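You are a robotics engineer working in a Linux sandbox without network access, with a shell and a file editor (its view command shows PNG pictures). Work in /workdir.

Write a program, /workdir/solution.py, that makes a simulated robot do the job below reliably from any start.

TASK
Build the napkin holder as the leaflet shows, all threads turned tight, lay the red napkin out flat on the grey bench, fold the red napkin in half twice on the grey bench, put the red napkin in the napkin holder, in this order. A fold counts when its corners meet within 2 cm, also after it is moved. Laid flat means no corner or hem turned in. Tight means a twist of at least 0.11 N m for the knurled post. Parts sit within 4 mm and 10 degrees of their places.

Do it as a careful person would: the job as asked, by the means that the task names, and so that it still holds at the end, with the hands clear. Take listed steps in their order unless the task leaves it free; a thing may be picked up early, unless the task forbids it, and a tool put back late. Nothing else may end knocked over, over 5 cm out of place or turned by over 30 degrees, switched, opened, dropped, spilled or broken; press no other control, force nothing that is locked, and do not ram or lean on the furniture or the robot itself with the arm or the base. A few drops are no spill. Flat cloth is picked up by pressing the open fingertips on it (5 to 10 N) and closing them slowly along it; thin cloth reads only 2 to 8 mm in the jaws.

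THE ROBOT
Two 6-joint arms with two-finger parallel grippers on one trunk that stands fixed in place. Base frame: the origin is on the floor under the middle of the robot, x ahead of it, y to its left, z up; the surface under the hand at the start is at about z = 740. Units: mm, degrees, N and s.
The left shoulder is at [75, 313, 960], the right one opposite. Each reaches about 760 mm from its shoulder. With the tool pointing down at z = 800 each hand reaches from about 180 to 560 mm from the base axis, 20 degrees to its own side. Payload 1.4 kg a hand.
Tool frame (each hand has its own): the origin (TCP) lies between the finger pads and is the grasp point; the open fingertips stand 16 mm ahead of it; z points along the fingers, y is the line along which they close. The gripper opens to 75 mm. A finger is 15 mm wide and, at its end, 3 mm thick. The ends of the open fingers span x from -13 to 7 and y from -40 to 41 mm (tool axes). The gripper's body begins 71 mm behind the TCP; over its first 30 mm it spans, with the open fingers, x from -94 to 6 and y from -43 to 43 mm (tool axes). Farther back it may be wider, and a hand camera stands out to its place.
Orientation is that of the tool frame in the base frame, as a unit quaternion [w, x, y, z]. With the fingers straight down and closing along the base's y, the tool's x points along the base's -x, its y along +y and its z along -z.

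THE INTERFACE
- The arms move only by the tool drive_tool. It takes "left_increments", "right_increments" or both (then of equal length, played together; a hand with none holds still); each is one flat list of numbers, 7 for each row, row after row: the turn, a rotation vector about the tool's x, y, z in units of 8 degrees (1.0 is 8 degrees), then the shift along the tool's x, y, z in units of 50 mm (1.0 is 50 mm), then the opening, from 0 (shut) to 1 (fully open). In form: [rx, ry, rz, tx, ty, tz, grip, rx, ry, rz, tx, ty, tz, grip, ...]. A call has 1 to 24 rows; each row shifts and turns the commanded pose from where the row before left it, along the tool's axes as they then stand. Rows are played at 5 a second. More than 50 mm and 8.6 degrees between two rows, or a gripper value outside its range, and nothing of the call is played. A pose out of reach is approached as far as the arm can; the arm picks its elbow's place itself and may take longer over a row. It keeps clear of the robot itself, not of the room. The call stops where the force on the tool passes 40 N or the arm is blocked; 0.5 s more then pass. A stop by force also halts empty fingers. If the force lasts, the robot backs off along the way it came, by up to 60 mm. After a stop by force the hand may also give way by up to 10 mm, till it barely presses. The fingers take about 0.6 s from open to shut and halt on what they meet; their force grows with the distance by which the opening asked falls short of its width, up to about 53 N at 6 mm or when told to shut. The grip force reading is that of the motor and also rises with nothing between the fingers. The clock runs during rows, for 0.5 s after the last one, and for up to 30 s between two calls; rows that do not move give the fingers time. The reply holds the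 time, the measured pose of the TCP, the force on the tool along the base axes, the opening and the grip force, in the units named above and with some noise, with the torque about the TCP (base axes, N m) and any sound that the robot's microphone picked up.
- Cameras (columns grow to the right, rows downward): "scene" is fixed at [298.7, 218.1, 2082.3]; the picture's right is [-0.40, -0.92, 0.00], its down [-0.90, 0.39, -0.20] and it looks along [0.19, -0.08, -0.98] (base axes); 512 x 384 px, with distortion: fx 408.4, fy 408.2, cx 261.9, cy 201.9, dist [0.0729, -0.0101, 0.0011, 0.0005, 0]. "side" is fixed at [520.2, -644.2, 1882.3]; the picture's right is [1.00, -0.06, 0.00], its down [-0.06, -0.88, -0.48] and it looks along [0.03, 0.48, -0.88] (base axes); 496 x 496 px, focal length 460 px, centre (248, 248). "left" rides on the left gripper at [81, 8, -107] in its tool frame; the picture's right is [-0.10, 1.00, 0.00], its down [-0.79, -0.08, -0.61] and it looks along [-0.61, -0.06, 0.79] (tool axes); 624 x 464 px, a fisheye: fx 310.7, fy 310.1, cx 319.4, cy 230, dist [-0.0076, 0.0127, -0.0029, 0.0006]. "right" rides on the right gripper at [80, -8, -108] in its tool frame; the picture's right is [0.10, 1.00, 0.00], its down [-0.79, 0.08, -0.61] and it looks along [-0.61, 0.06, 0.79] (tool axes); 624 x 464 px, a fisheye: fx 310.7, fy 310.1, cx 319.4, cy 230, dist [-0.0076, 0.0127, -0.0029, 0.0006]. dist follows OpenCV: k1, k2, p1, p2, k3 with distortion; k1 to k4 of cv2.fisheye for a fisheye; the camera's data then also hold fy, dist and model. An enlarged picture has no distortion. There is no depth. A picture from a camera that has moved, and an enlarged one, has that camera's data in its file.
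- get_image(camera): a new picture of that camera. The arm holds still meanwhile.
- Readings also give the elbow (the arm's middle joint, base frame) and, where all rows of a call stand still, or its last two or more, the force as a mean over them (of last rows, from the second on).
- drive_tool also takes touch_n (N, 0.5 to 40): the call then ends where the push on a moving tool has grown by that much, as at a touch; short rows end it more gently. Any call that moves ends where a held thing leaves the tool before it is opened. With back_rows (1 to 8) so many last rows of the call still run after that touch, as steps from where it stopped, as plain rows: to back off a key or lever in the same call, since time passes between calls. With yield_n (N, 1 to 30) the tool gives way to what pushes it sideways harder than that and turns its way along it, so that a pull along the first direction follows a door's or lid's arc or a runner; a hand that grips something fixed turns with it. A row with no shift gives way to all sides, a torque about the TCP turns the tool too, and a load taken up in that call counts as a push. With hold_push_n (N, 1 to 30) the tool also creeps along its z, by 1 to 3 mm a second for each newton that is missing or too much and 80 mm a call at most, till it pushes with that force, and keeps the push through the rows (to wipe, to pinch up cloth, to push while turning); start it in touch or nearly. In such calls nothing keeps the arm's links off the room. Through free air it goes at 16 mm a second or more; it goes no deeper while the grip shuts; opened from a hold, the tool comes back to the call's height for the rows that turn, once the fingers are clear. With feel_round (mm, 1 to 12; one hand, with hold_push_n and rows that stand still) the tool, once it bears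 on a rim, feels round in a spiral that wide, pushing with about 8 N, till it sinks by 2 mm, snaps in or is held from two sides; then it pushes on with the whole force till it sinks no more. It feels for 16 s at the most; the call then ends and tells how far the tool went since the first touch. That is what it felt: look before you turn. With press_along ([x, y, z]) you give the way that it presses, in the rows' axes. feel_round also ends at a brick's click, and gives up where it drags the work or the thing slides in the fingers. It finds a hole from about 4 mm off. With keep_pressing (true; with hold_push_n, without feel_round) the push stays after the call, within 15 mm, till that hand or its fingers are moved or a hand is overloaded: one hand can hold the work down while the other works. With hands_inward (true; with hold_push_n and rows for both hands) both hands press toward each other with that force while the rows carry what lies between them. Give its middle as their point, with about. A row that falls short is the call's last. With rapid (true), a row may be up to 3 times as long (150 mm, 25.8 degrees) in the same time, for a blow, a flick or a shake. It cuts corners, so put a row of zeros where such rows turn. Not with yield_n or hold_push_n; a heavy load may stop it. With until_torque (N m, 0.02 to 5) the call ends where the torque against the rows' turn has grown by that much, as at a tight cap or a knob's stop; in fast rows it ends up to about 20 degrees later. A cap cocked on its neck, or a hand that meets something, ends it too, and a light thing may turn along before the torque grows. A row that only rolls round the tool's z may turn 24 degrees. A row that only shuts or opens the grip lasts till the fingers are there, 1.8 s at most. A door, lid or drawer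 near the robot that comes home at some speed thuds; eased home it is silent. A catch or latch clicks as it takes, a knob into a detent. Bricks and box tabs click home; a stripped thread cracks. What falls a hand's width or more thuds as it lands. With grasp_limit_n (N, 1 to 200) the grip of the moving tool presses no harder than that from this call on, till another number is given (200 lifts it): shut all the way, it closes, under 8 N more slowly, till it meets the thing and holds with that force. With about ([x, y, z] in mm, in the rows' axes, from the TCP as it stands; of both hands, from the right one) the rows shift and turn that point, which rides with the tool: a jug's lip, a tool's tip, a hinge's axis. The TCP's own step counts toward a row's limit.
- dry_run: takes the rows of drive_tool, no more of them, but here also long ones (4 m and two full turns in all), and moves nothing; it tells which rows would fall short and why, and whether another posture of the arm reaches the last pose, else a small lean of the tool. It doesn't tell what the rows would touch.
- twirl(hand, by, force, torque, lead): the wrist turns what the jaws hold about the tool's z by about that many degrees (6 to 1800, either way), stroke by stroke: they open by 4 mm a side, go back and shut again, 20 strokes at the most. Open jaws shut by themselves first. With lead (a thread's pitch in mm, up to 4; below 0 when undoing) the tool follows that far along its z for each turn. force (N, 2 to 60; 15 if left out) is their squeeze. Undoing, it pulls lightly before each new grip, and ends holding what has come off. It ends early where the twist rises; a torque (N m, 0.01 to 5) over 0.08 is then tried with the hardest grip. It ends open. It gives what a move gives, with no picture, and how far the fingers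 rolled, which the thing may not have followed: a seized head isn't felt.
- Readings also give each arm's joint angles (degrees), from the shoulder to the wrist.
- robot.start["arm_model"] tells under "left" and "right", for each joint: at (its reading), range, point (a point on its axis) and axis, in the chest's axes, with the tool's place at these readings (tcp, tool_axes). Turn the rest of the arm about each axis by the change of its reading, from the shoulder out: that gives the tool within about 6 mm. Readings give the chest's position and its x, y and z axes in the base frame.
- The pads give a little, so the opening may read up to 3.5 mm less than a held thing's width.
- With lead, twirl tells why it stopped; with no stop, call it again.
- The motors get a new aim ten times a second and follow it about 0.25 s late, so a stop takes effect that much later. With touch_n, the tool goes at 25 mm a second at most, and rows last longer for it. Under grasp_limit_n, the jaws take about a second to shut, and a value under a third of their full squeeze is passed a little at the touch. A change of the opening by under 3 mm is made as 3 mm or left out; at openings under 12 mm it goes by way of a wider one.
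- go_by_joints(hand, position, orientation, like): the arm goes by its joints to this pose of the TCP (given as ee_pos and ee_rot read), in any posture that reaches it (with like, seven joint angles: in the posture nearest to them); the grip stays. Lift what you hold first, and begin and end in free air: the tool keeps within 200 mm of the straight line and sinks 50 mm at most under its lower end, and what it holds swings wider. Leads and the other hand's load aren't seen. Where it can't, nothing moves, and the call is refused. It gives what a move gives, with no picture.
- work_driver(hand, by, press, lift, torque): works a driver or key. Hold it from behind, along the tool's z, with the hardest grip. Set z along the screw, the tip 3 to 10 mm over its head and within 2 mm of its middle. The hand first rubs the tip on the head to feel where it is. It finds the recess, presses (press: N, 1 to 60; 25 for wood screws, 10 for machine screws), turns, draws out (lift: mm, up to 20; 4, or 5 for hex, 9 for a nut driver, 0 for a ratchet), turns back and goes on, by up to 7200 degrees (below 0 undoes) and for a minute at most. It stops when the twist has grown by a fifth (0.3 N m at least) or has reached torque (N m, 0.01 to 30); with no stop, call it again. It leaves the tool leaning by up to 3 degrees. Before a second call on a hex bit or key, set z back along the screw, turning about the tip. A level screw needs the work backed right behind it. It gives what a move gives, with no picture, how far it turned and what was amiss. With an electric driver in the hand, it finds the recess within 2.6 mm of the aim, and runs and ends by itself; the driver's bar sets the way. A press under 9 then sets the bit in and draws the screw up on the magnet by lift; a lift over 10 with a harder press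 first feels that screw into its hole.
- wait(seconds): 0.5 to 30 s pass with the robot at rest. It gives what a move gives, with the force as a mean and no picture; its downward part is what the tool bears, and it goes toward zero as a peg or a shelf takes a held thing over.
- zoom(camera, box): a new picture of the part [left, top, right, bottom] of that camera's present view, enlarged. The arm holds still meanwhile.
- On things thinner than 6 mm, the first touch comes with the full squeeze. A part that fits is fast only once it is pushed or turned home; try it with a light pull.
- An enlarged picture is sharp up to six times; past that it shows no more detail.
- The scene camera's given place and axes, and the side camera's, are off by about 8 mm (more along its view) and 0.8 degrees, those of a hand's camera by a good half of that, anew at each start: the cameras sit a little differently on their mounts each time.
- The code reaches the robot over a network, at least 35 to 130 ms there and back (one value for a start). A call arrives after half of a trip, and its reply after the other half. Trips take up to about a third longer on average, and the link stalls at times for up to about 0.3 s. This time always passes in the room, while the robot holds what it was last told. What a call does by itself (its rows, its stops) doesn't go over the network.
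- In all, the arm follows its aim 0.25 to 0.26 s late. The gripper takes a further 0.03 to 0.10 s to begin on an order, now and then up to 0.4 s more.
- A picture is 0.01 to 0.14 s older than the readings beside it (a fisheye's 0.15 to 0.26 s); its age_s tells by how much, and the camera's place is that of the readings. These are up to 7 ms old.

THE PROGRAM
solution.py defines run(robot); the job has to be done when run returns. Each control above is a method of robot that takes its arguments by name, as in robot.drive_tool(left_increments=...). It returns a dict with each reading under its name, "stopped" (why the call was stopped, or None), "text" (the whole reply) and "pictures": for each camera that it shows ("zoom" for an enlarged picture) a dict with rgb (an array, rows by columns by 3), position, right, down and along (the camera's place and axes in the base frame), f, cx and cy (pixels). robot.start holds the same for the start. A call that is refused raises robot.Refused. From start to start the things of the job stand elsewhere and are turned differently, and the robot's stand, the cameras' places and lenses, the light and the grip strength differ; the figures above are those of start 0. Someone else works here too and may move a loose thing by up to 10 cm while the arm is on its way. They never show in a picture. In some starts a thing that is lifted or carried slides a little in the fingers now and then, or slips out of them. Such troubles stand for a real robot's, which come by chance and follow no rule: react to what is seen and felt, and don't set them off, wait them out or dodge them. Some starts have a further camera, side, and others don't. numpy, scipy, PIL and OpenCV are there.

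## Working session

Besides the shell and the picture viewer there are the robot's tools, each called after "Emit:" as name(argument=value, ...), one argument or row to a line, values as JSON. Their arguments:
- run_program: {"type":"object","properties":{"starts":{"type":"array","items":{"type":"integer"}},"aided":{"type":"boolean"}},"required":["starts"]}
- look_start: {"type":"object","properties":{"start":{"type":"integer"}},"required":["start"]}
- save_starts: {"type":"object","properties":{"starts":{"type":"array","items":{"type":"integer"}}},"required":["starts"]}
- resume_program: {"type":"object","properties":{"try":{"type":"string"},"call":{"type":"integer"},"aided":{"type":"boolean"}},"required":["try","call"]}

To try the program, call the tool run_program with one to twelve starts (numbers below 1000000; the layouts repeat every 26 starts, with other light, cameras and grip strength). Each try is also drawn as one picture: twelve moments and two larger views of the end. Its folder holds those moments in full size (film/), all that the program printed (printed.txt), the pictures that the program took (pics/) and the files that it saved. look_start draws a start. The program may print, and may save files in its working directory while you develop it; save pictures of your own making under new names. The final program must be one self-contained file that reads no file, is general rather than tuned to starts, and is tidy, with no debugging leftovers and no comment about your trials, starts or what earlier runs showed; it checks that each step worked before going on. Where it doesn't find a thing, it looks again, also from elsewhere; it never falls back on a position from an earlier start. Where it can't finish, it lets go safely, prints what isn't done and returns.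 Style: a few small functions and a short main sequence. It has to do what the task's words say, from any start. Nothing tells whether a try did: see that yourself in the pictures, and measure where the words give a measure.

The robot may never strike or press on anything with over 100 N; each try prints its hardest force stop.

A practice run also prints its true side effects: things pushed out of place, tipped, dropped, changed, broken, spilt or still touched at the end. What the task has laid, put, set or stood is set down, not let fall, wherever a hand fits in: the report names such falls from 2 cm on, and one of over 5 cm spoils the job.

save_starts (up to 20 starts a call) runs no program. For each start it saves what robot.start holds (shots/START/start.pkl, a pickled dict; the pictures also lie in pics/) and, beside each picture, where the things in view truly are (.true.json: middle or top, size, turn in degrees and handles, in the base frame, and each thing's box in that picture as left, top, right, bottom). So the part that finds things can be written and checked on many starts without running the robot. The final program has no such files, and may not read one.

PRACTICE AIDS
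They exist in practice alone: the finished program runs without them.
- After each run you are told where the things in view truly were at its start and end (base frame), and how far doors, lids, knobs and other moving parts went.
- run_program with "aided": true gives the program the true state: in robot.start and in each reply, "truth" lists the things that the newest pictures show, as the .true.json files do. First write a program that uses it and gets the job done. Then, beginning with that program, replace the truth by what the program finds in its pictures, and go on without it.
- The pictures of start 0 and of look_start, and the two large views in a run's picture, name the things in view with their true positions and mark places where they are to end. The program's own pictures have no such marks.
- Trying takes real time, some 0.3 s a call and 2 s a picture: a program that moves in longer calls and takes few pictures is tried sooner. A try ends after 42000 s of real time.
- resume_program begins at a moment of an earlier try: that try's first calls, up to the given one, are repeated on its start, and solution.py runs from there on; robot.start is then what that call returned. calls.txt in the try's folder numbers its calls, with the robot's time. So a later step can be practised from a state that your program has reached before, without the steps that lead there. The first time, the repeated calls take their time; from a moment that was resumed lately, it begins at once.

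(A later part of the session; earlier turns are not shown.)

View /workdir/dev/a.png

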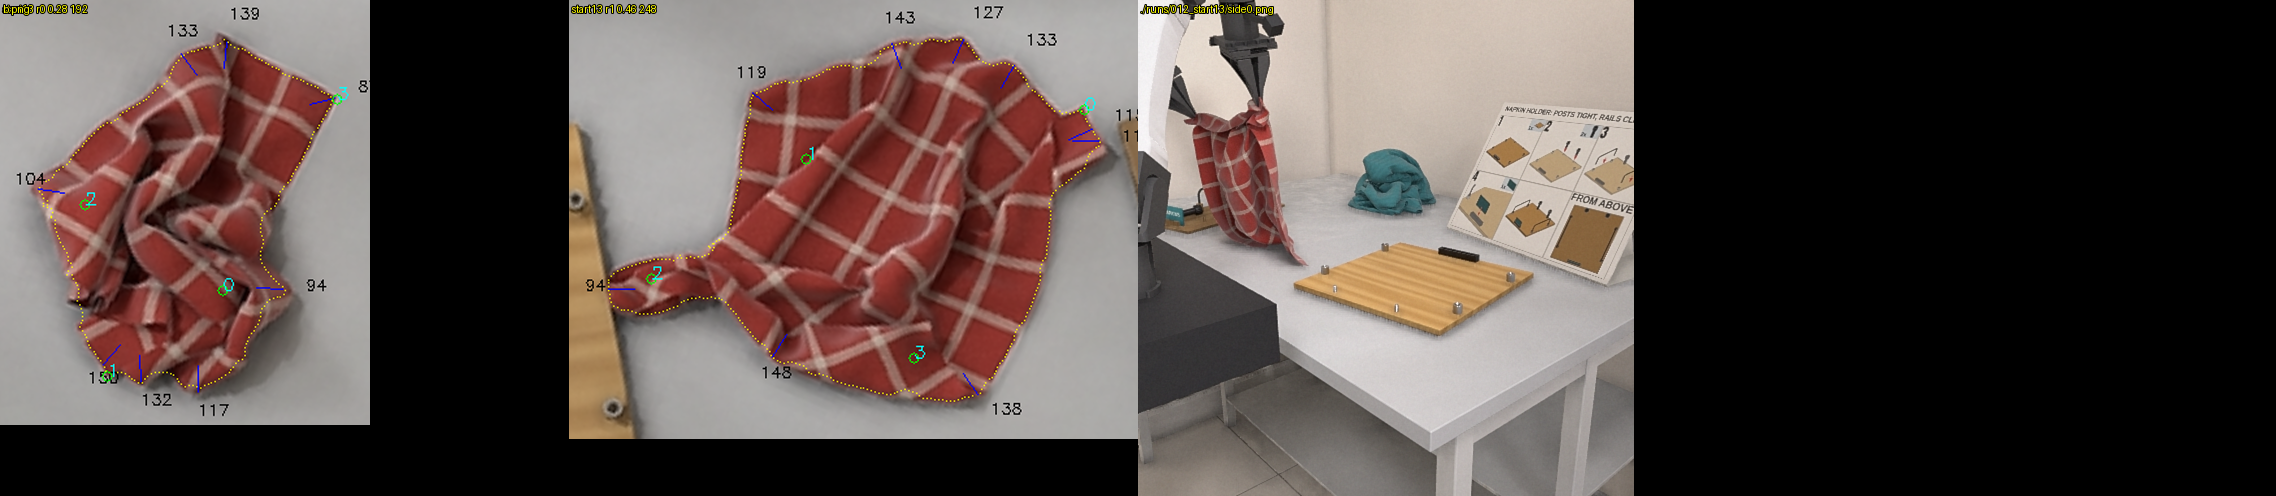

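```bash
cd /workdir && python3 - <<'E'
s=open('src/a_geometry.py').read()
s=s.replace('''    with np.errstate(invalid="ignore"):
        elbow = np.arccos((d2 - UPPER_ARM ** 2 - FOREARM ** 2) / (2 * UPPER_ARM * FOREARM))
''','''    cosine = (d2 - UPPER_ARM ** 2 - FOREARM ** 2) / (2 * UPPER_ARM * FOREARM)
    elbow = np.sign(1 - cosine) * np.arccos(np.clip(1 - np.abs(1 - cosine), -1, 1))
''').replace('NaN where out of reach','the elbow bends backward where out of reach')
old=s[s.index('def joint_slack'):s.index('# ---------------------------------------------------------------- pictures')]
s=s.replace(old,'''def joint_slack(q):
    """Degrees left to the nearest joint stop, with 3 mm of spare reach counted as one; negative where out of reach."""
    room = np.minimum(q - JOINT_LOW, JOINT_HIGH - q)
    bend = np.radians(q[..., 2] - FOREARM_CRANK)
    room[..., 2] = np.minimum(JOINT_HIGH[2] - q[..., 2], np.sign(bend) * (UPPER_ARM + FOREARM) * (1 - np.cos(bend / 2)) / 3)
    return room.min(-1)


''')
open('src/a_geometry.py','w').write(s)
s=open('src/b_robot.py').read()
old=s[s.index('    def motor_joints'):s.index('    def joints(self')]
s=s.replace(old,'''    def true(self, read):
        q = inverse(self.side, read)
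        return moved(forward(self.side, q + self.offsets) @ inv(forward(self.side, q)) @ read, self.base)

    def motors(self, tool):
        """What the motors read at a true pose."""
        q = self.joints(tool)
        return forward(self.side, q) @ inv(forward(self.side, q + self.offsets)) @ moved(tool, -self.base)

''')
s=s.replace('''            q = self.joints(goal)
            if not joint_slack(q) > -6:
                raise Failed(f"the {self.name} hand cannot reach {at(goal).round()}")
            command = forward(self.side, q)
''','''            if self.slack(goal) < -8:
                raise Failed(f"the {self.name} hand cannot reach {at(goal).round()}")
            command = self.motors(goal)
''')
s=s.replace("if joint_slack(q) > -6 else goal","if joint_slack(q) > 0 else goal")
open('src/b_robot.py','w').write(s)
s=open('src/d_survey.py').read()
s=s.replace("hand.motor_joints(hand.read)","inverse(hand.side, hand.read)")
open('src/d_survey.py','w').write(s)
s=open('src/c_plan.py').read()
old=s[s.index('def route'):s.index('def travel')]
s=s.replace(old,'''def route(room, hand, goal, margin=12.0):
    """A free way through the air to the goal, as poses."""
    start = hand.aim
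    ends = room.clearance(hand, [start, goal])
    best, best_gap = None, -np.inf
    aside = hand.side * 110 * Y + 40 * Z
    for leave, arrive, by_home in ((0, 0, 0), (50 * Z, 50 * Z, 0), (0, 90 * Z, 0), (90 * Z, 0, 0), (110 * Z, 110 * Z, 0),
                                   (0, aside, 0), (aside, 0, 0), (aside, aside, 0), (-80 * start[:3, 2], 0, 0),
                                   (-80 * start[:3, 2], -80 * goal[:3, 2], 0), (60 * Z, 60 * Z, 1), (0, 0, 1)):
        stops = [moved(start, leave), *[rest_pose(hand)] * by_home, moved(goal, arrive)]
        if np.any(hand.slack(stops) < np.minimum(0.5, hand.slack([start, *[start] * by_home, goal]) - 0.1)):
            continue
        path = hand.line(stops[0]) if np.any(leave) else []
        for a, b in zip(stops, stops[1:]):
            path += hand.arc(b, a)
        path += hand.line(goal, start=stops[-1]) if np.any(arrive) else []
        dense = [blend(a, b, share) for a, b in zip([start] + path, path) for share in (0.5, 1.0)]
        gone = np.array([[apart(p, end)[0] for end in (start, goal)] for p in dense])
        wanted = np.minimum(margin, (ends - 2 + 0.15 * gone).min(1))
        gap = (room.clearance(hand, dense) - wanted).min()
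        if gap > best_gap:
            best, best_gap = path, gap
        if gap >= 0:
            break
    if best_gap < -8:
        raise Failed(f"no free way for the {hand.name} hand to {at(goal).round()}")
    return best


''')
s=s.replace("(hand.slack(tools) > 6)","(hand.slack(tools) > 5)")
open('src/c_plan.py','w').write(s)
E
cat >> dev/devtail.py <<'E'
import traceback as _tb, builtins as _bi
_logf = open('log.txt', 'w')
def print(*a, **k):
    _bi.print(*a, file=_logf, flush=True)
def say(*a):
    print(*a); _bi.print(*a)
def guard(f):
    def run(robot):
        try: f(_Log(robot))
        except Exception as e:
            print(_tb.format_exc()); say('EXC', repr(e)[:150], [f'{x.name}:{x.lineno}' for x in _tb.extract_tb(e.__traceback__)[-4:]])
    return run
def lane(room):
    h = carry(room.holder, HOLDER[0].points)[:, 1].max(); b = carry(room.board, BOARD[0].points)[:, 1].min()
    return carry(room.bench, (-BENCH_SIZE[0] / 2, 0, 0))[0], (h + b) / 2
E
cat > tests/hang.py <<'E'
@guard
def run(robot):
    room = surveyed(robot); rig = room.rig
    R, L = rig.right, rig.left
    park(room, L, R)
    c = see(room, 'r0'); tc, o = true_corners(room)
    t = min(c.tips(), key=lambda t: norm(t[0] - tc[3][:2])); opening = 34
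    p, across = pinch_places(c, t, opening)
    tools = pinch_poses(L, p, across); tools = tools[room.clearance(L, tools, opening) > -3]
    tool = tools[(200 * (1 + tools[:, 2, 2]) - 8 * (tools[:, :2, 0] @ t[1])).argmin()]
    print('inset', norm(p - t[0]), 'x inward', tool[:2, 0] @ t[1], L.joints(tool))
    pinch(room, L, tool, opening, 7, 4); keep(L.picture(), 'shut')
    L.nudge(70 * Z, 20); resync(L); keep(L.picture(), 'lifted'); print('width', L.width)
    top = np.array([430., 20, 1290])
    tow(rig, {L: [at(L.aim) + 150 * Z, top]}, step=40); robot.wait(seconds=1.0)
    tc, o = true_corners(room); say('width', L.width, (tc - at(L.pose)).round().tolist()); clock(room, 'top')
    checkpoint(room, 'hang')
    for i, a in enumerate((0, 45, 90, 135)):
        v = look_at(room, R, np.array([430, 20, 960.]), 380, along=turn(Z, a)[:3, 0], lowest=830); v.tc = tc; keep(v, f'v{i}')
    keep(rig.overview(), 'scene')
E
python3 build.py tests/hang.py
```

```text
(no output)
```

Emit:
run_program(
  starts=[0,2,13],
  aided=true,
)

```text
start 0: the program ran to its end; ended at 24 s after 15 calls; force stops 0; side effects: none; picture: runs/013_start0/film.png
truly, at the start (base frame, mm): napkin holder middle [537.0, -248.0, 752.0], turned -5.0 degrees; name plate middle [352.0, 384.0, 769.0], turned -74.0 degrees; wire rail middle [519.0, 466.0, 778.0], turned -74.0 degrees; knurled post middle [588.0, 343.0, 751.0], turned -77.0 degrees; wire rail middle [538.0, 399.0, 778.0], turned -74.0 degrees; knurled post middle [347.0, 472.0, 757.0], turned 119.0 degrees; red napkin middle [464.0, 161.0, 760.0], its own corners [[499.0, 186.0, 740.0], [564.0, 106.0, 744.0], [428.0, 88.0, 741.0], [367.0, 278.0, 741.0]], 23% lying open; grey bench top [648.0, 80.0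, 740.0], turned -90.0 degrees; napkin holder top [537.0, -248.0, 752.0], turned -5.0 degrees; rail board middle [476.0, 418.0, 755.0], turned -74.0 degrees
truly, at the end (base frame, mm): napkin holder middle [537.0, -248.0, 752.0], turned -5.0 degrees; name plate middle [352.0, 384.0, 769.0], turned -74.0 degrees; wire rail middle [519.0, 466.0, 778.0], turned -74.0 degrees; knurled post middle [588.0, 343.0, 751.0], turned -77.0 degrees; wire rail middle [538.0, 399.0, 778.0], turned -74.0 degrees; knurled post middle [347.0, 472.0, 757.0], turned 119.0 degrees; red napkin middle [464.0, 161.0, 760.0], its own corners [[499.0, 186.0, 740.0], [564.0, 106.0, 744.0], [432.0, 75.0, 741.0], [382.0, 281.0, 741.0]], 23% lying open; grey bench top [648.0, 80.0, 740.0], turned -90.0 degrees; napkin holder top [537.0, -248.0, 752.0], turned -5.0 degrees; rail board middle [476.0, 418.0, 755.0], turned -74.0 degrees
EXC Failed('the left hand cannot reach [ 430.   20. 1306.]') ['tow:1069', 'sweep:1052', 'drive:574', 'rows:511']

start 2: the program ran to its end; ended at 43 s after 27 calls; force stops 0; side effects: napkin is still touched; picture: runs/013_start2/film.png
truly, at the start (base frame, mm): napkin holder middle [501.0, -301.0, 752.0], turned -152.0 degrees; name plate middle [334.0, 392.0, 769.0], turned -69.0 degrees; wire rail middle [491.0, 491.0, 778.0], turned -69.0 degrees; knurled post middle [388.0, 492.0, 757.0], turned -115.0 degrees; wire rail middle [517.0, 426.0, 778.0], turned -69.0 degrees; knurled post middle [673.0, 387.0, 751.0], turned 4.0 degrees; red napkin middle [492.0, 147.0, 760.0], its own corners [[519.0, 202.0, 741.0], [597.0, 111.0, 741.0], [521.0, 47.0, 741.0], [347.0, 227.0, 741.0]], 24% lying open; grey bench top [648.0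, 80.0, 740.0], turned -90.0 degrees; napkin holder top [501.0, -301.0, 752.0], turned -152.0 degrees; rail board middle [453.0, 439.0, 755.0], turned -69.0 degrees
truly, at the end (base frame, mm): napkin holder middle [501.0, -301.0, 752.0], turned -152.0 degrees; name plate middle [334.0, 392.0, 769.0], turned -69.0 degrees; wire rail middle [491.0, 491.0, 778.0], turned -69.0 degrees; knurled post middle [388.0, 492.0, 757.0], turned -115.0 degrees; wire rail middle [517.0, 426.0, 778.0], turned -69.0 degrees; knurled post middle [673.0, 387.0, 751.0], turned 4.0 degrees; red napkin middle [432.0, -14.0, 1116.0], its own corners [[411.0, -7.0, 945.0], [407.0, -54.0, 906.0], [478.0, -8.0, 1122.0], [489.0, -21.0, 1208.0]], 11% lying open; grey bench top [648.0, 80.0, 740.0], turned -90.0 degrees; napkin holder top [501.0, -301.0, 752.0], turned -152.0 degrees
width 0.8 [[-23.0, -9.0, -359.0], [-27.0, -58.0, -399.0], [47.0, -17.0, -181.0], [57.0, -31.0, -95.0]]

start 13: the program ran to its end; ended at 25 s after 16 calls; force stops 0; side effects: none; picture: runs/013_start13/film.png
truly, at the start (base frame, mm): napkin holder middle [520.0, -267.0, 752.0], turned 100.0 degrees; name plate middle [360.0, 339.0, 769.0], turned -75.0 degrees; wire rail middle [527.0, 421.0, 778.0], turned -75.0 degrees; knurled post middle [559.0, 469.0, 758.0], turned 120.0 degrees; wire rail middle [545.0, 354.0, 778.0], turned -75.0 degrees; knurled post middle [415.0, 379.0, 760.0], turned 112.0 degrees; red napkin middle [511.0, 86.0, 758.0], its own corners [[548.0, 121.0, 741.0], [614.0, 32.0, 744.0], [482.0, 15.0, 741.0], [401.0, 209.0, 741.0]], 28% lying open; grey bench top [648.0, 30.0, 740.0], turned -90.0 degrees; napkin holder top [520.0, -267.0, 752.0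], turned 100.0 degrees; rail board middle [483.0, 373.0, 755.0], turned -75.0 degrees
truly, at the end (base frame, mm): napkin holder middle [520.0, -267.0, 752.0], turned 100.0 degrees; name plate middle [360.0, 339.0, 769.0], turned -75.0 degrees; wire rail middle [527.0, 421.0, 778.0], turned -75.0 degrees; knurled post middle [559.0, 469.0, 758.0], turned 120.0 degrees; wire rail middle [545.0, 354.0, 778.0], turned -75.0 degrees; knurled post middle [415.0, 379.0, 760.0], turned 112.0 degrees; red napkin middle [511.0, 86.0, 757.0], its own corners [[548.0, 121.0, 741.0], [614.0, 32.0, 744.0], [482.0, 15.0, 741.0], [409.0, 210.0, 741.0]], 28% lying open; grey bench top [648.0, 30.0, 740.0], turned -90.0 degrees; napkin holder top [520.0, -267.0, 752.0], turned 100.0 degrees; rail board middle [483.0, 373.0, 755.0], turned -75.0 degrees
EXC Failed('the left hand cannot reach [ 416.  121. 1105.]') ['tow:1069', 'sweep:1052', 'drive:574', 'rows:511']
```

```bash
cd /workdir/runs; cat 013_start*/log.txt | grep -E "inset|^width"; python3 - <<'E'
import sys; sys.path.insert(0,'/workdir/dev')
from util import *
ims=[]
for n in ('shut','lifted'):
  for s in (0,13,2):
    im=np.array(Image.open(f'013_start{s}/{n}.png')); ims.append(cv2.resize(im[70:300,200:440],None,fx=1.8,fy=1.8,interpolation=cv2.INTER_CUBIC))
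mont(ims,'../dev/a.png',3)
for s in (0,13):
  for n,(name,a,r) in enumerate(calls(f'013_start{s}')):
    if 'hold_push_n' in a or (n>8 and name=='drive_tool'): print(s,n,len(a['left_increments'])//7,r['time'],r['left_ee_pos'],r['left_wrist_force'],r['left_grip_width'],r['left_grasp_force'],r['stopped'])
E
```

```text
inset 30.066592756745816 x inward 0.9999999999999999 [  1.9  30.1 123.9  26.1  91.3  94.5]
width 0.0
inset 25.99999999999999 x inward 0.9848077530122081 [  7.2  35.6 117.4  25.6  79.5 112. ]
width 0.0
inset 25.999999999999982 x inward -1.0 [ 23.9  33.3 116.1  25.5  91.4 -30.4]
width 0.8
width 0.8 [[-23.0, -9.0, -359.0], [-27.0, -58.0, -399.0], [47.0, -17.0, -181.0], [57.0, -31.0, -95.0]]
0 9 16 12.4 [375.7, 251.0, 799.5] [0.1, 1.1, 1.9] 34.2 0.0 None
0 10 2 13.5 [376.7, 249.7, 760.0] [-0.8, 0.5, 1.1] 34.2 0.1 None
0 11 1 14.3 [377.7, 249.5, 754.9] [-1.6, 0.5, 3.9] 34.4 0.0 None
0 12 10 22.3 [380.8, 247.9, 754.1] [-2.9, 0.1, 10.7] 0.0 3.2 None
0 14 4 23.9 [375.1, 248.1, 809.3] [0.1, 0.7, -2.3] 0.0 2.8 None
13 9 19 12.9 [409.2, 186.2, 801.5] [0.9, 0.8, 0.9] 34.2 0.0 None
13 10 2 14.0 [409.9, 185.3, 762.1] [-1.5, 1.8, 1.8] 34.2 0.0 None
13 11 1 14.8 [409.8, 184.7, 761.3] [0.1, -0.2, 0.4] 34.2 0.0 None
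13 12 2 15.8 [410.6, 183.7, 755.4] [-0.7, 0.0, 3.2] 34.2 0.1 None
13 13 10 23.7 [421.4, 174.0, 754.0] [-3.2, 1.1, 10.3] 0.0 22.2 None
13 15 4 25.3 [409.6, 175.6, 801.1] [5.5, 0.5, -2.4] 0.0 22.5 None
```

View /workdir/dev/a.png

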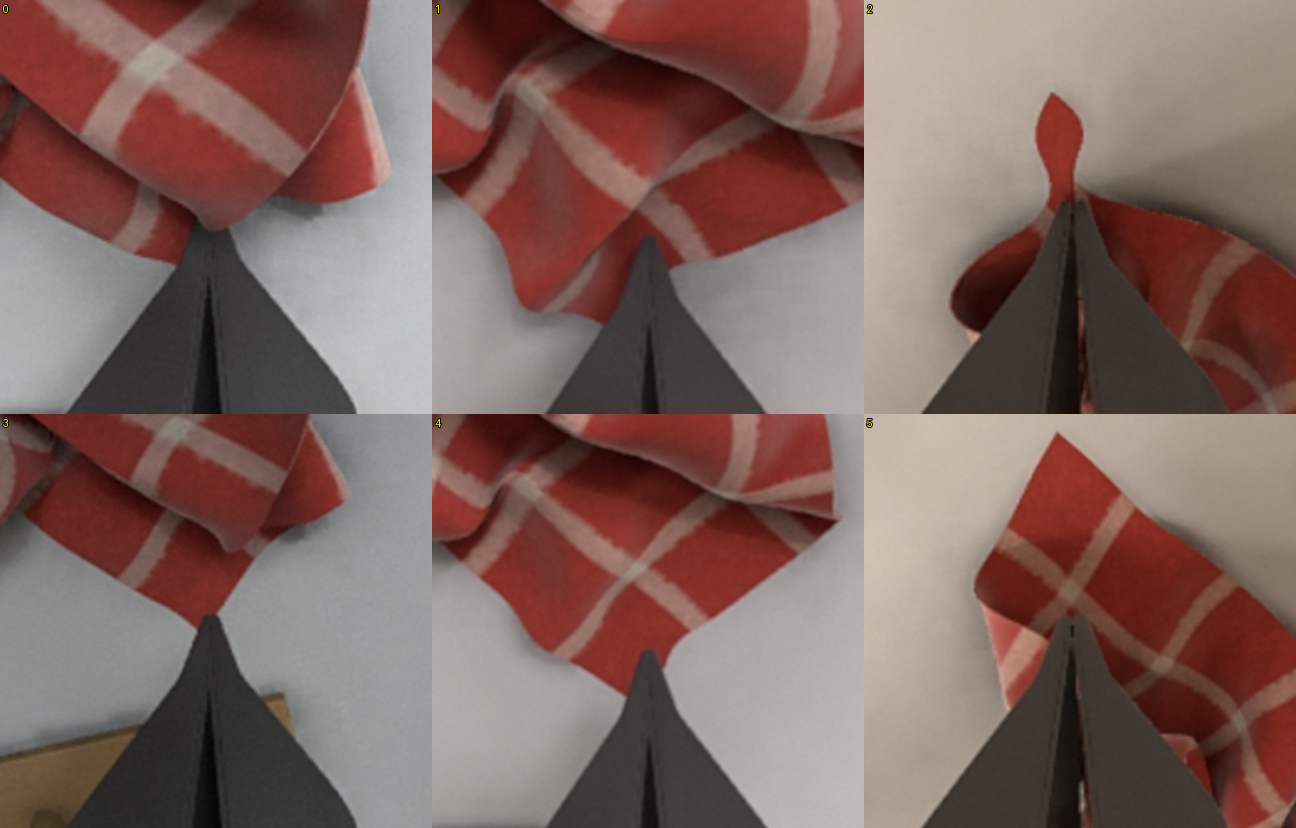

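```bash
cd /workdir && python3 - <<'E'
s=open('src/h_handling.py').read()
old=s[s.index('def upright'):s.index('def pinch_poses')]
s=s.replace(old,'''def leaning(hand, point, pitch, wrist):
    """The tool pose at a point, leaning outward by `pitch`, with the last two joints at `wrist`."""
    local = turn(Y, -pitch) @ turn(X, hand.side * (wrist[0] + hand.offsets[4] - 90)) @ turn(Z, hand.side * (wrist[1] + hand.offsets[5])) @ DOWN
    reach, offset = point - hand.base - shoulder(hand.side), local[:3, :3] @ WRIST_IN_TOOL
    return pose(point, turn(Z, heading(reach) + np.degrees(np.arcsin(np.clip(offset[1] / norm(reach[:2]), -1, 1)))) @ local)


def pitch_of(hand, tool):
    q = hand.joints(tool) + hand.offsets
    return 180 - q[1:4].sum()


def upright(hand, point, wrist=None, pitch=0.0, slack=4.0):
    """The reachable tool pose at a point whose outward lean is nearest to `pitch`."""
    wrist = hand.joints(hand.aim)[4:] if wrist is None else wrist
    pitches = sorted(np.arange(-60, 140, 2.5), key=lambda p: abs(p - pitch))
    tools = np.array([leaning(hand, point, p, wrist) for p in pitches])
    room = hand.slack(tools)
    return tools[np.argmax(room >= min(slack, room.max()))]


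''')
old=s[s.index('def yaw_of'):s.index('def sweep')]
s=s.replace(old,'')
old=s[s.index('def tow'):s.index('def park')]
s=s.replace(old,'''def tow(rig, ways, wrists=None, pitch=0.0, step=30.0):
    """Carry pinched cloth along polygons, one for each hand; on the first leg the hands turn to `wrists` and `pitch`."""
    stops = {hand: np.r_[[at(hand.aim)], way] for hand, way in ways.items()}
    gone = np.r_[0, np.cumsum(np.max([norm(np.diff(way, axis=0)) for way in stops.values()], 0) + 1e-3)]
    marks = np.concatenate([np.linspace(a, b, int((b - a) / step) + 2)[1:] for a, b in zip(gone, gone[1:])])
    for hand, way in stops.items():
        points = np.stack([np.interp(marks, gone, c) for c in way.T], -1)
        first = np.r_[hand.joints(hand.aim)[4:], pitch_of(hand, hand.aim)]
        last = np.r_[wrists[hand] if wrists else first[:2], first[2] if pitch is None else pitch]
        angles = first + np.minimum(marks / gone[1], 1)[:, None] * (last - first)
        stops[hand] = [upright(hand, p, a[:2], a[2]) for p, a in zip(points, angles)]
    return sweep(rig, stops, step + 5)


''')
s=s.replace("upright(hand, at(hand.aim) + 70 * Z, yaw_of(hand.aim))","upright(hand, at(hand.aim) + 70 * Z, pitch=pitch_of(hand, hand.aim))")
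s+='''

SIDEWAYS = attitudes((45, 60, 75, 90, 105), 15)


def snatch_poses(room, hand, point, run_up=70.0):
    """Reachable, free tool poses that come at a point in the air from the side."""
    tools = SIDEWAYS.copy()
    tools[:, :3, 3] = point
    tools = tools[(hand.slack(tools) > 4) & (hand.slack(tools @ shift(z=-run_up)) > 3)]
    return tools[np.minimum(room.clearance(hand, tools, JAW_SPAN), room.clearance(hand, tools @ shift(z=-run_up), JAW_SPAN)) > 5]
'''
open('src/h_handling.py','w').write(s)
E
cat > tests/air1.py <<'E'
def grab(room, h, p, inward, name, opening=60):
    tools = snatch_poses(room, h, p)
    cost = -tools[:, :3, 2] @ inward - 0.5 * tools[:, 2, 0] + np.abs(h.joints(tools)[:, 4:] - [90, 0]).sum(1) / 300
    tool = tools[cost.argmin()]; print(name, len(tools), h.joints(tool), tool[:3, 2], tool[:3, 0])
    travel(room, h, tool @ shift(z=-70), opening); keep(h.picture(), name + 'a')
    h.go(tool @ shift(z=-6), 25); h.jaws(0); keep(h.picture(), name + 'b'); say(name, h.width)
@guard
def run(robot):
    room, _ = restore(robot, '013_start2', CK); rig = room.rig
    R, L = rig.right, rig.left
    tc, _ = true_corners(room); k = tc[:, 2].argmin()
    grab(room, R, tc[k] + 15 * Z, unit([0.7, 0.7, 0]), 'g1')
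    tow(rig, {L: [at(L.aim) + [0, 120, -150]]}, pitch=None); L.jaws(40); L.go(L.aim @ shift(z=-50))
    travel(room, L, rest_pose(L))
    tow(rig, {R: [(430, -20, 1290)]}, {R: (90, 0)}, step=40); robot.wait(seconds=1.0)
    tc, _ = true_corners(room); say((tc - at(R.pose)).round().tolist()); clock(room, 'hang'); checkpoint(room, 'hang')
    for i, a in enumerate((0, -45, -90, -135)):
        v = look_at(room, L, np.array([430, -20, 980.]), 380, along=turn(Z, a)[:3, 0], lowest=830); v.tc = tc; keep(v, f'v{i}')
    axis = at(R.pose); j = max(((k + 1) % 4, (k + 3) % 4), key=lambda j: (tc[j] - axis) @ [-0.7, 0.7, 0])
    inward = unit((axis - tc[j]) * [1, 1, 0])
    grab(room, L, tc[j] + 12 * inward + 5 * Z, inward, 'g2', 40)
    front, yc = lane(room); x0 = max(front + 30, 260)
    tow(rig, {h: [(x0 + 40, yc + h.side * 140, 1150)] for h in rig.hands}, {h: (90, 0) for h in rig.hands})
    span = stretch(rig, 400); say('span', span); keep(rig.picture('side'), 'side'); checkpoint(room, 'stretched')
    H = 370
    tow(rig, {h: [(x0 + u, yc + h.side * span / 2, 756 + v) for u, v in ((-20, H + 15), (0.4 * H, 0.65 * H), (0.8 * H, 0.25 * H), (H + 10, 15))] for h in rig.hands})
    let_go(room, L, R); park(room, L, R)
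    c = see(room, 'flat'); say(true_corners(room)); checkpoint(room, 'flat'); clock(room, 'end')
E
grep checkpoint runs/013_start2/log.txt; N=$(ls runs/013_start2/ck_* | sed 's/.*ck_//;s/.pkl//'); sed -i "s/CK/$N/" tests/air1.py; python3 build.py tests/air1.py; cd dev; python3 -c "
from util import *
room,_=loadck('013_start2',$N); L=room.rig.left
t=leaning(L,np.array([430,20,1290.]),70,(80,30)); print(L.joints(t),pitch_of(L,t))"
```

```text
[checkpoint hang: call 18]
[32.69 12.57 43.41 48.88 80.   30.  ] 70.0
```

Emit:
resume_program(
  try="013_start2",
  call=18,
  aided=true,
)

```text
start 2: the program ran to its end; ended at 68 s after 22 calls; force stops 0; side effects: none; picture: runs/014_start2/film.png
truly, at the start (base frame, mm): napkin holder middle [501.0, -301.0, 752.0], turned -152.0 degrees; name plate middle [334.0, 392.0, 769.0], turned -69.0 degrees; wire rail middle [491.0, 491.0, 778.0], turned -69.0 degrees; knurled post middle [388.0, 492.0, 757.0], turned -115.0 degrees; wire rail middle [517.0, 426.0, 778.0], turned -69.0 degrees; knurled post middle [673.0, 387.0, 751.0], turned 4.0 degrees; red napkin middle [492.0, 147.0, 760.0], its own corners [[519.0, 202.0, 741.0], [597.0, 111.0, 741.0], [521.0, 47.0, 741.0], [347.0, 227.0, 741.0]], 24% lying open; grey bench top [648.0, 80.0, 740.0], turned -90.0 degrees; napkin holder top [501.0, -301.0, 752.0], turned -152.0 degrees; rail board middle [453.0, 439.0, 755.0], turned -69.0 degrees
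truly, at the end (base frame, mm): napkin holder middle [501.0, -301.0, 752.0], turned -152.0 degrees; name plate middle [334.0, 392.0, 769.0], turned -69.0 degrees; wire rail middle [491.0, 491.0, 778.0], turned -69.0 degrees; knurled post middle [388.0, 492.0, 757.0], turned -115.0 degrees; wire rail middle [517.0, 426.0, 778.0], turned -69.0 degrees; knurled post middle [673.0, 387.0, 751.0], turned 4.0 degrees; red napkin middle [435.0, 92.0, 763.0], its own corners [[415.0, 99.0, 740.0], [440.0, 61.0, 741.0], [466.0, 153.0, 749.0], [471.0, 133.0, 749.0]], 14% lying open; grey bench top [648.0, 80.0, 740.0], turned -90.0 degrees; napkin holder top [501.0, -301.0, 752.0], turned -152.0 degrees; rail board middle [453.0, 439.0, 755.0], turned -69.0 degrees
g1 0.0
[[-24.0, 127.0, -545.0], [1.0, 89.0, -544.0], [27.0, 181.0, -536.0], [32.0, 161.0, -536.0]]
EXC ValueError('attempt to get argmin of an empty sequence') ['run:1213', 'run:1241', 'grab:1224']
```

```bash
cd /workdir/runs; grep -v "^ *File\|^    " 014_start2/log.txt | head -8; python3 - <<'E'
import sys; sys.path.insert(0,'/workdir/dev')
from util import *
mont(['014_start2/g1a.png','014_start2/g1b.png']+[f'013_start2/v{i}.png' for i in range(4)],'../dev/a.png',3,0.8)
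E
```

```text
g1 220 [  51.    21.3  154.7  -74.2  112.  -113.7] [ 0.8  0.5 -0.3] [ 0.5 -0.7  0.5]
g1 0.0
[[-24.0, 127.0, -545.0], [1.0, 89.0, -544.0], [27.0, 181.0, -536.0], [32.0, 161.0, -536.0]]
hang: sim 54 real 39 call 32
[checkpoint hang: call 32]
Traceback (most recent call last):
ValueError: attempt to get argmin of an empty sequence
```

View /workdir/dev/a.png

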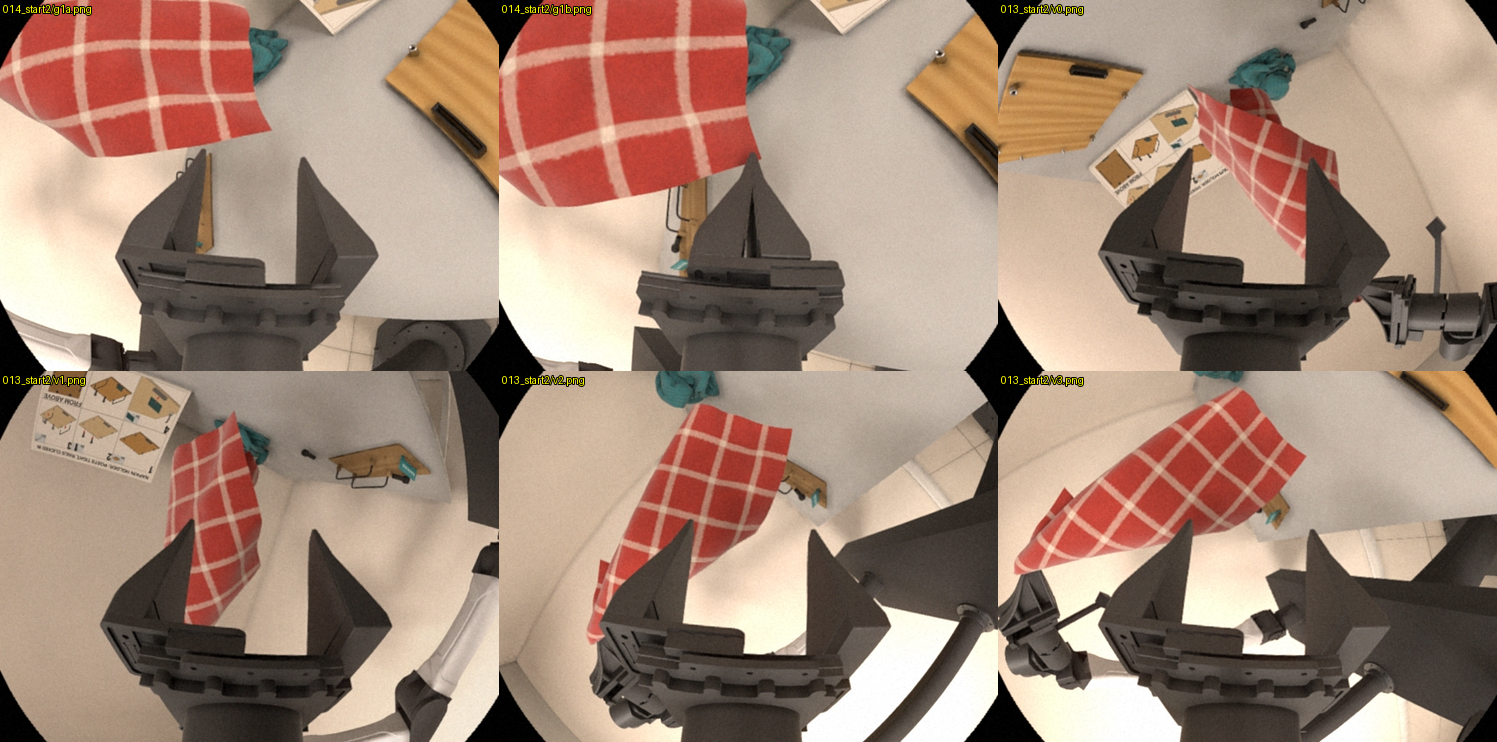

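```bash
cd /workdir && python3 - <<'E'
s=open('tests/air1.py').read()
s=s[s.index('@guard'):]
s='''def grab(room, h, j, up, name, opening=70):
    for turn_by in (0, 50, -50):
        tc, _ = true_corners(room); axis = at(room.rig.other(h).pose)
        radial = unit((tc[j] - shoulder(h.side)) * [1, 1, 0]); want = carry(turn(Z, turn_by), radial)
        p = tc[j] + 22 * unit(axis - tc[j] + (0 if up else 1) * (tc[(j + 2) % 4] - tc[j]) * [1, 1, 0] * 3)
        tools = snatch_poses(room, h, p)
        cost = -tools[:, :3, 2] @ want + 4 * np.abs(tools[:, 2, 1]) - 0.3 * tools[:, 2, 0]
        tool = tools[cost.argmin()]; print(name, len(tools), h.joints(tool), tool[:3, 2], tool[:3, 0])
        travel(room, h, tool @ shift(z=-70), opening); keep(h.picture(), name + 'a')
        h.go(tool @ shift(z=-2), 25); h.jaws(0); keep(h.picture(), name + 'b'); say(name, h.width)
        if h.width > 0.25: return
        h.go(tool @ shift(z=-70), opening=opening)
    raise Failed('grab')
'''+s
s=s.replace("grab(room, R, tc[k] + 15 * Z, unit([0.7, 0.7, 0]), 'g1')","grab(room, R, k, 1, 'g1')")
s=s.replace("grab(room, L, tc[j] + 12 * inward + 5 * Z, inward, 'g2', 40)","grab(room, L, j, 0, 'g2', 50)")
open('tests/air1.py','w').write(s)
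E
python3 build.py tests/air1.py
```

```text
(no output)
```

Emit:
resume_program(
  try="013_start2",
  call=18,
  aided=true,
)

```text
start 2: the program ran to its end; ended at 114 s after 50 calls; force stops 0; side effects: none; picture: runs/015_start2/film.png
truly, at the start (base frame, mm): napkin holder middle [501.0, -301.0, 752.0], turned -152.0 degrees; name plate middle [334.0, 392.0, 769.0], turned -69.0 degrees; wire rail middle [491.0, 491.0, 778.0], turned -69.0 degrees; knurled post middle [388.0, 492.0, 757.0], turned -115.0 degrees; wire rail middle [517.0, 426.0, 778.0], turned -69.0 degrees; knurled post middle [673.0, 387.0, 751.0], turned 4.0 degrees; red napkin middle [492.0, 147.0, 760.0], its own corners [[519.0, 202.0, 741.0], [597.0, 111.0, 741.0], [521.0, 47.0, 741.0], [347.0, 227.0, 741.0]], 24% lying open; grey bench top [648.0, 80.0, 740.0], turned -90.0 degrees; napkin holder top [501.0, -301.0, 752.0], turned -152.0 degrees; rail board middle [453.0, 439.0, 755.0], turned -69.0 degrees
truly, at the end (base frame, mm): napkin holder middle [501.0, -301.0, 752.0], turned -152.0 degrees; name plate middle [334.0, 392.0, 769.0], turned -69.0 degrees; wire rail middle [491.0, 491.0, 778.0], turned -69.0 degrees; knurled post middle [388.0, 492.0, 757.0], turned -115.0 degrees; wire rail middle [517.0, 426.0, 778.0], turned -69.0 degrees; knurled post middle [673.0, 387.0, 751.0], turned 4.0 degrees; red napkin middle [606.0, 158.0, 745.0], its own corners [[395.0, 99.0, 741.0], [719.0, -72.0, 750.0], [552.0, 190.0, 742.0], [494.0, 273.0, 743.0]], 59% lying open; grey bench top [648.0, 80.0, 740.0], turned -90.0 degrees; napkin holder top [501.0, -301.0, 752.0], turned -152.0 degrees; rail board middle [453.0, 439.0, 755.0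], turned -69.0 degrees
g1 1.6
[[10.0, 15.0, -285.0], [-9.0, 6.0, -18.0], [17.0, 39.0, -212.0], [43.0, 64.0, -381.0]]
g2 0.0
g2 2.1
span 345.74982459484664
(array([[387.7, 108.5, 741. ],
       [711.7, -62.5, 750. ],
       [544.7, 199.5, 742. ],
       [486.7, 282.5, 743. ]]), 0.59)
```

```bash
cd /workdir/dev; grep -v "^ *File" ../runs/015_start2/log.txt | cut -c1-170| head -30; python3 - <<'E'
from util import *
from vc import cl
r='/workdir/runs/015_start2/'; c=cl('015_start2','flat')
mont([r+n+'.png' for n in ('g1a','g1b','v0','v1','v2','g2a','g2b','side')]+[drawcloth(c,c.tc)],'a.png',3,0.75)
E
```

```text
g1 222 [ 41.7   3.2 149.2 -51.3 103.    3.7] [ 0.8  0.5 -0.3] [-0.2 -0.1 -1. ]
g1 1.6
[[10.0, 15.0, -285.0], [-9.0, 6.0, -18.0], [17.0, 39.0, -212.0], [43.0, 64.0, -381.0]]
hang: sim 50 real 57 call 32
[checkpoint hang: call 32]
g2 228 [ 44.   -2.8 127.  -39.4 105.   -2. ] [ 0.9 -0.5 -0. ] [-0.  0. -1.]
g2 0.0
g2 232 [ 57.    6.1 117.7 -38.9 148.   -2. ] [ 1. -0. -0.] [-0. -0. -1.]
g2 2.1
      stretch [312.  309.4] -2.599999966632193 3.50000001575702 2.1 1.6
      stretch [336.  330.1] -1.4999999925849317 2.2000000083419518 2.1 1.6
      stretch [360.  346.5] -3.799999986096747 3.300000017610787 2.1 1.6
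      stretch [384.  358.9] -0.8000000231720883 4.200000005561301 2.1 1.6
span 345.74982459484664
[checkpoint stretched: call 61]
(array([[387.7, 108.5, 741. ],
       [711.7, -62.5, 750. ],
       [544.7, 199.5, 742. ],
       [486.7, 282.5, 743. ]]), 0.59)
[checkpoint flat: call 68]
end: sim 113 real 204 call 68
```

View /workdir/dev/a.png

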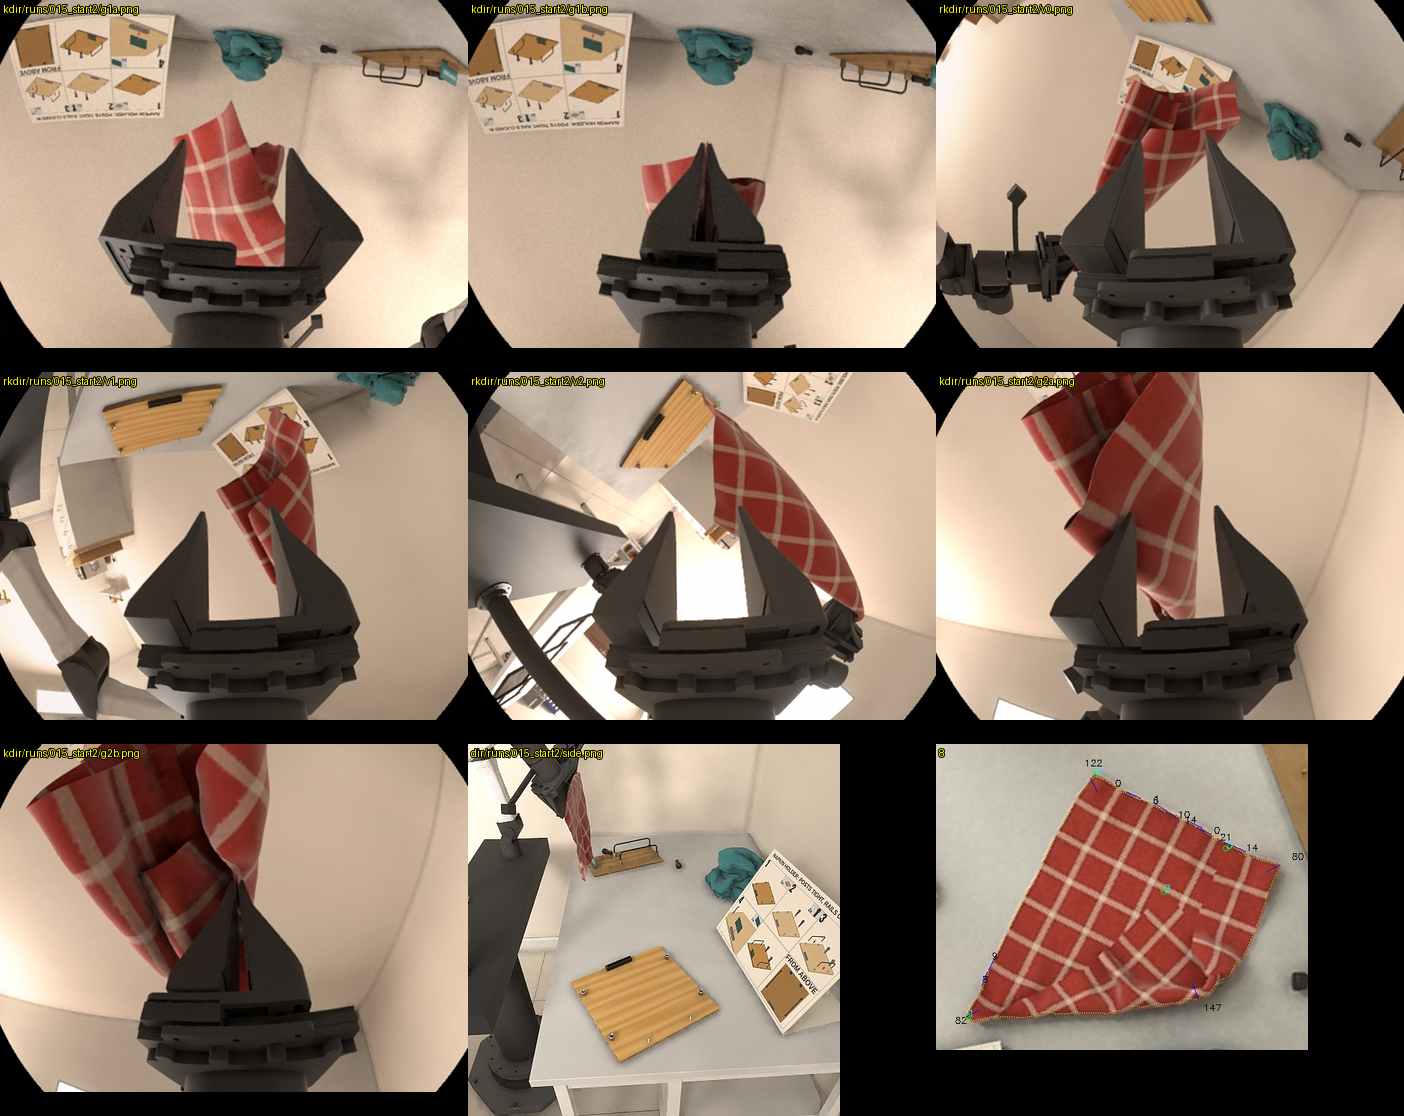

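```bash
cd /workdir && cat > tests/pinch1.py <<'E'
def trial(room, h, p, across, opening, press, widths, roll=0.0, watch=None, limit=None):
    rig = room.rig
    tool = pinch_poses(h, p, across); tool = tool[np.argmin(np.abs(h.joints(tool[:2])[:, 5]))] @ shift(z=16) @ turn(X, roll) @ shift(z=-16)
    def snap(n):
        if watch: keep(rig.zoom(rig.other(h).picture(), np.r_[p, 755] + box((-25, 25), (-25, 25), (-20, 20))), watch + n)
    h.go(moved(tool, 30 * Z), opening=opening); h.go(moved(tool, 6 * Z), 20); h.settle(moved(tool, 6 * Z), 1.5, 3); h.nudge(-8 * Z, 8)
    t0 = rig.reply['time']
    h.follow([h.aim] * 3, hold_push_n=press); snap('a'); e1 = untwist(inv(tool) @ h.pose); f1 = h.force[2]
    for i, w in enumerate(widths):
        rig.drive({h: [(h.aim, v) for v in w]}, hold_push_n=press, **({'grasp_limit_n': limit} if limit else {})); snap('bc'[min(i, 1)])
    e2 = untwist(inv(tool) @ h.pose); w1 = h.width; t1 = rig.reply['time']
    h.command = h.read @ shift(z=press / ARM_STIFFNESS)
    h.nudge(55 * Z, 20, **({'grasp_limit_n': 200} if limit else {})); snap('d'); w2 = h.width; resync(h)
    say(f'o{opening} p{press} r{roll} {widths} w {w1} {w2} t {t1 - t0:.1f}'); print(e1, f1, e2)
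    h.go(moved(tool, 8 * Z)); h.jaws(opening); h.nudge(30 * Z)
@guard
def run(robot):
    room, _ = restore(robot, '015_start2', 68); rig = room.rig
    R, L = rig.right, rig.left
    p = np.array([470., 120]); across = np.array([0.45, 0.89])
    travel(room, L, moved(pinch_poses(L, p, across)[0], 60 * Z))
    look_at(room, R, np.r_[p, 750], 260, along=unit([-0.2, 0.9, -0.3]), lowest=790)
    across = np.array([0.97, 0.22]); t = pinch_poses(L, p, across)[:2]
    travel(room, L, moved(t[np.argmin(np.abs(L.joints(t)[:, 5]))], 60 * Z))
    trial(room, L, p, across, 34, 7, [[24, 16], [8, 0, 0]], watch='A')
    trial(room, L, p, across, 50, 7, [[38, 26], [14, 0, 0]], watch='B')
    trial(room, L, p, across, 34, 7, [[0, 0]], watch='C')
    trial(room, L, p, across, 34, 7, [[0, 0]], roll=3, watch='D')
    trial(room, L, p, across, 20, 7, [[0, 0]], watch='E')
    clock(room, 'end')
E
python3 build.py tests/pinch1.py
```

```text
(no output)
```

Emit:
resume_program(
  try="015_start2",
  call=68,
  aided=true,
)

```text
start 2: the program ran to its end; ended at 195 s after 93 calls; force stops 0; side effects: none; picture: runs/016_start2/film.png
truly, at the start (base frame, mm): napkin holder middle [501.0, -301.0, 752.0], turned -152.0 degrees; name plate middle [334.0, 392.0, 769.0], turned -69.0 degrees; wire rail middle [491.0, 491.0, 778.0], turned -69.0 degrees; knurled post middle [388.0, 492.0, 757.0], turned -115.0 degrees; wire rail middle [517.0, 426.0, 778.0], turned -69.0 degrees; knurled post middle [673.0, 387.0, 751.0], turned 4.0 degrees; red napkin middle [492.0, 147.0, 760.0], its own corners [[519.0, 202.0, 741.0], [597.0, 111.0, 741.0], [521.0, 47.0, 741.0], [347.0, 227.0, 741.0]], 24% lying open; grey bench top [648.0, 80.0, 740.0], turned -90.0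 degrees; napkin holder top [501.0, -301.0, 752.0], turned -152.0 degrees; rail board middle [453.0, 439.0, 755.0], turned -69.0 degrees
truly, at the end (base frame, mm): napkin holder middle [501.0, -301.0, 752.0], turned -152.0 degrees; name plate middle [334.0, 392.0, 769.0], turned -69.0 degrees; wire rail middle [491.0, 491.0, 778.0], turned -69.0 degrees; knurled post middle [388.0, 492.0, 757.0], turned -115.0 degrees; wire rail middle [517.0, 426.0, 778.0], turned -69.0 degrees; knurled post middle [673.0, 387.0, 751.0], turned 4.0 degrees; red napkin middle [578.0, 147.0, 745.0], its own corners [[374.0, 86.0, 741.0], [700.0, -77.0, 744.0], [522.0, 177.0, 742.0], [463.0, 260.0, 743.0]], 59% lying open; grey bench top [648.0, 80.0, 740.0], turned -90.0 degrees; napkin holder top [501.0, -301.0, 752.0], turned -152.0 degrees; rail board middle [453.0, 439.0, 755.0], turned -69.0 degrees; teal t-shirt middle [882.0, 250.0, 781.0], its own corners (two of the hem, then the upper outer ends) [[838.0, 114.0, 742.0], [863.0, 250.0, 741.0], [959.0, 164.0, 743.0], [803.0, 180.0, 741.0]], the middle of its top edge [891.0, 389.0, 749.0], 13% lying open
o34 p7 r0.0 [[24, 16], [8, 0, 0]] w 0.0 0.0 t 9.4
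o50 p7 r0.0 [[38, 26], [14, 0, 0]] w 0.0 0.0 t 4.8
o34 p7 r0.0 [[0, 0]] w 0.0 0.0 t 2.8
o34 p7 r3 [[0, 0]] w 0.0 0.0 t 2.7
o20 p7 r0.0 [[0, 0]] w 0.0 0.0 t 4.1
```

```bash
cd /workdir/dev; cat ../runs/016_start2/log.txt | cut -c1-170| head -30; python3 - <<'E'
from util import *
r='/workdir/runs/016_start2/'
mont([r+n+'.png' for n in ('Aa','Ab','Ac','Ad','Ba','Bb','Bc','Bd','Da','Db','Ea','Eb')],'a.png',4,0.6)
E
```

```text
o34 p7 r0.0 [[24, 16], [8, 0, 0]] w 0.0 0.0 t 9.4
[-0.5 -1.3  2.6  0.3 -0.1  0.1] 5.93 [-0.9 -3.5  3.7  0.7  0.4  0.7]
o50 p7 r0.0 [[38, 26], [14, 0, 0]] w 0.0 0.0 t 4.8
[-0.8  0.9  1.2 -0.2 -0.2  0. ] 4.25 [-1.1 -1.9  3.1  0.6 -0.1  0.4]
o34 p7 r0.0 [[0, 0]] w 0.0 0.0 t 2.8
[-1.1  1.3  1.  -0.2 -0.6  0.2] 4.15 [-3.9 -6.2  2.6  1.3 -0.6  1.5]
o34 p7 r3 [[0, 0]] w 0.0 0.0 t 2.7
[-1.1  0.1  1.4  0.3 -0.1  0.2] 4.03 [-5.7 -7.8  2.6  1.5 -0.2  1.6]
o20 p7 r0.0 [[0, 0]] w 0.0 0.0 t 4.1
[ 0.8  1.   2.3 -0.4  0.1  0. ] 4.1 [ 1.2  0.5  3.4  0.2  0.6 -0.1]
end: sim 195 real 131 call 161
```

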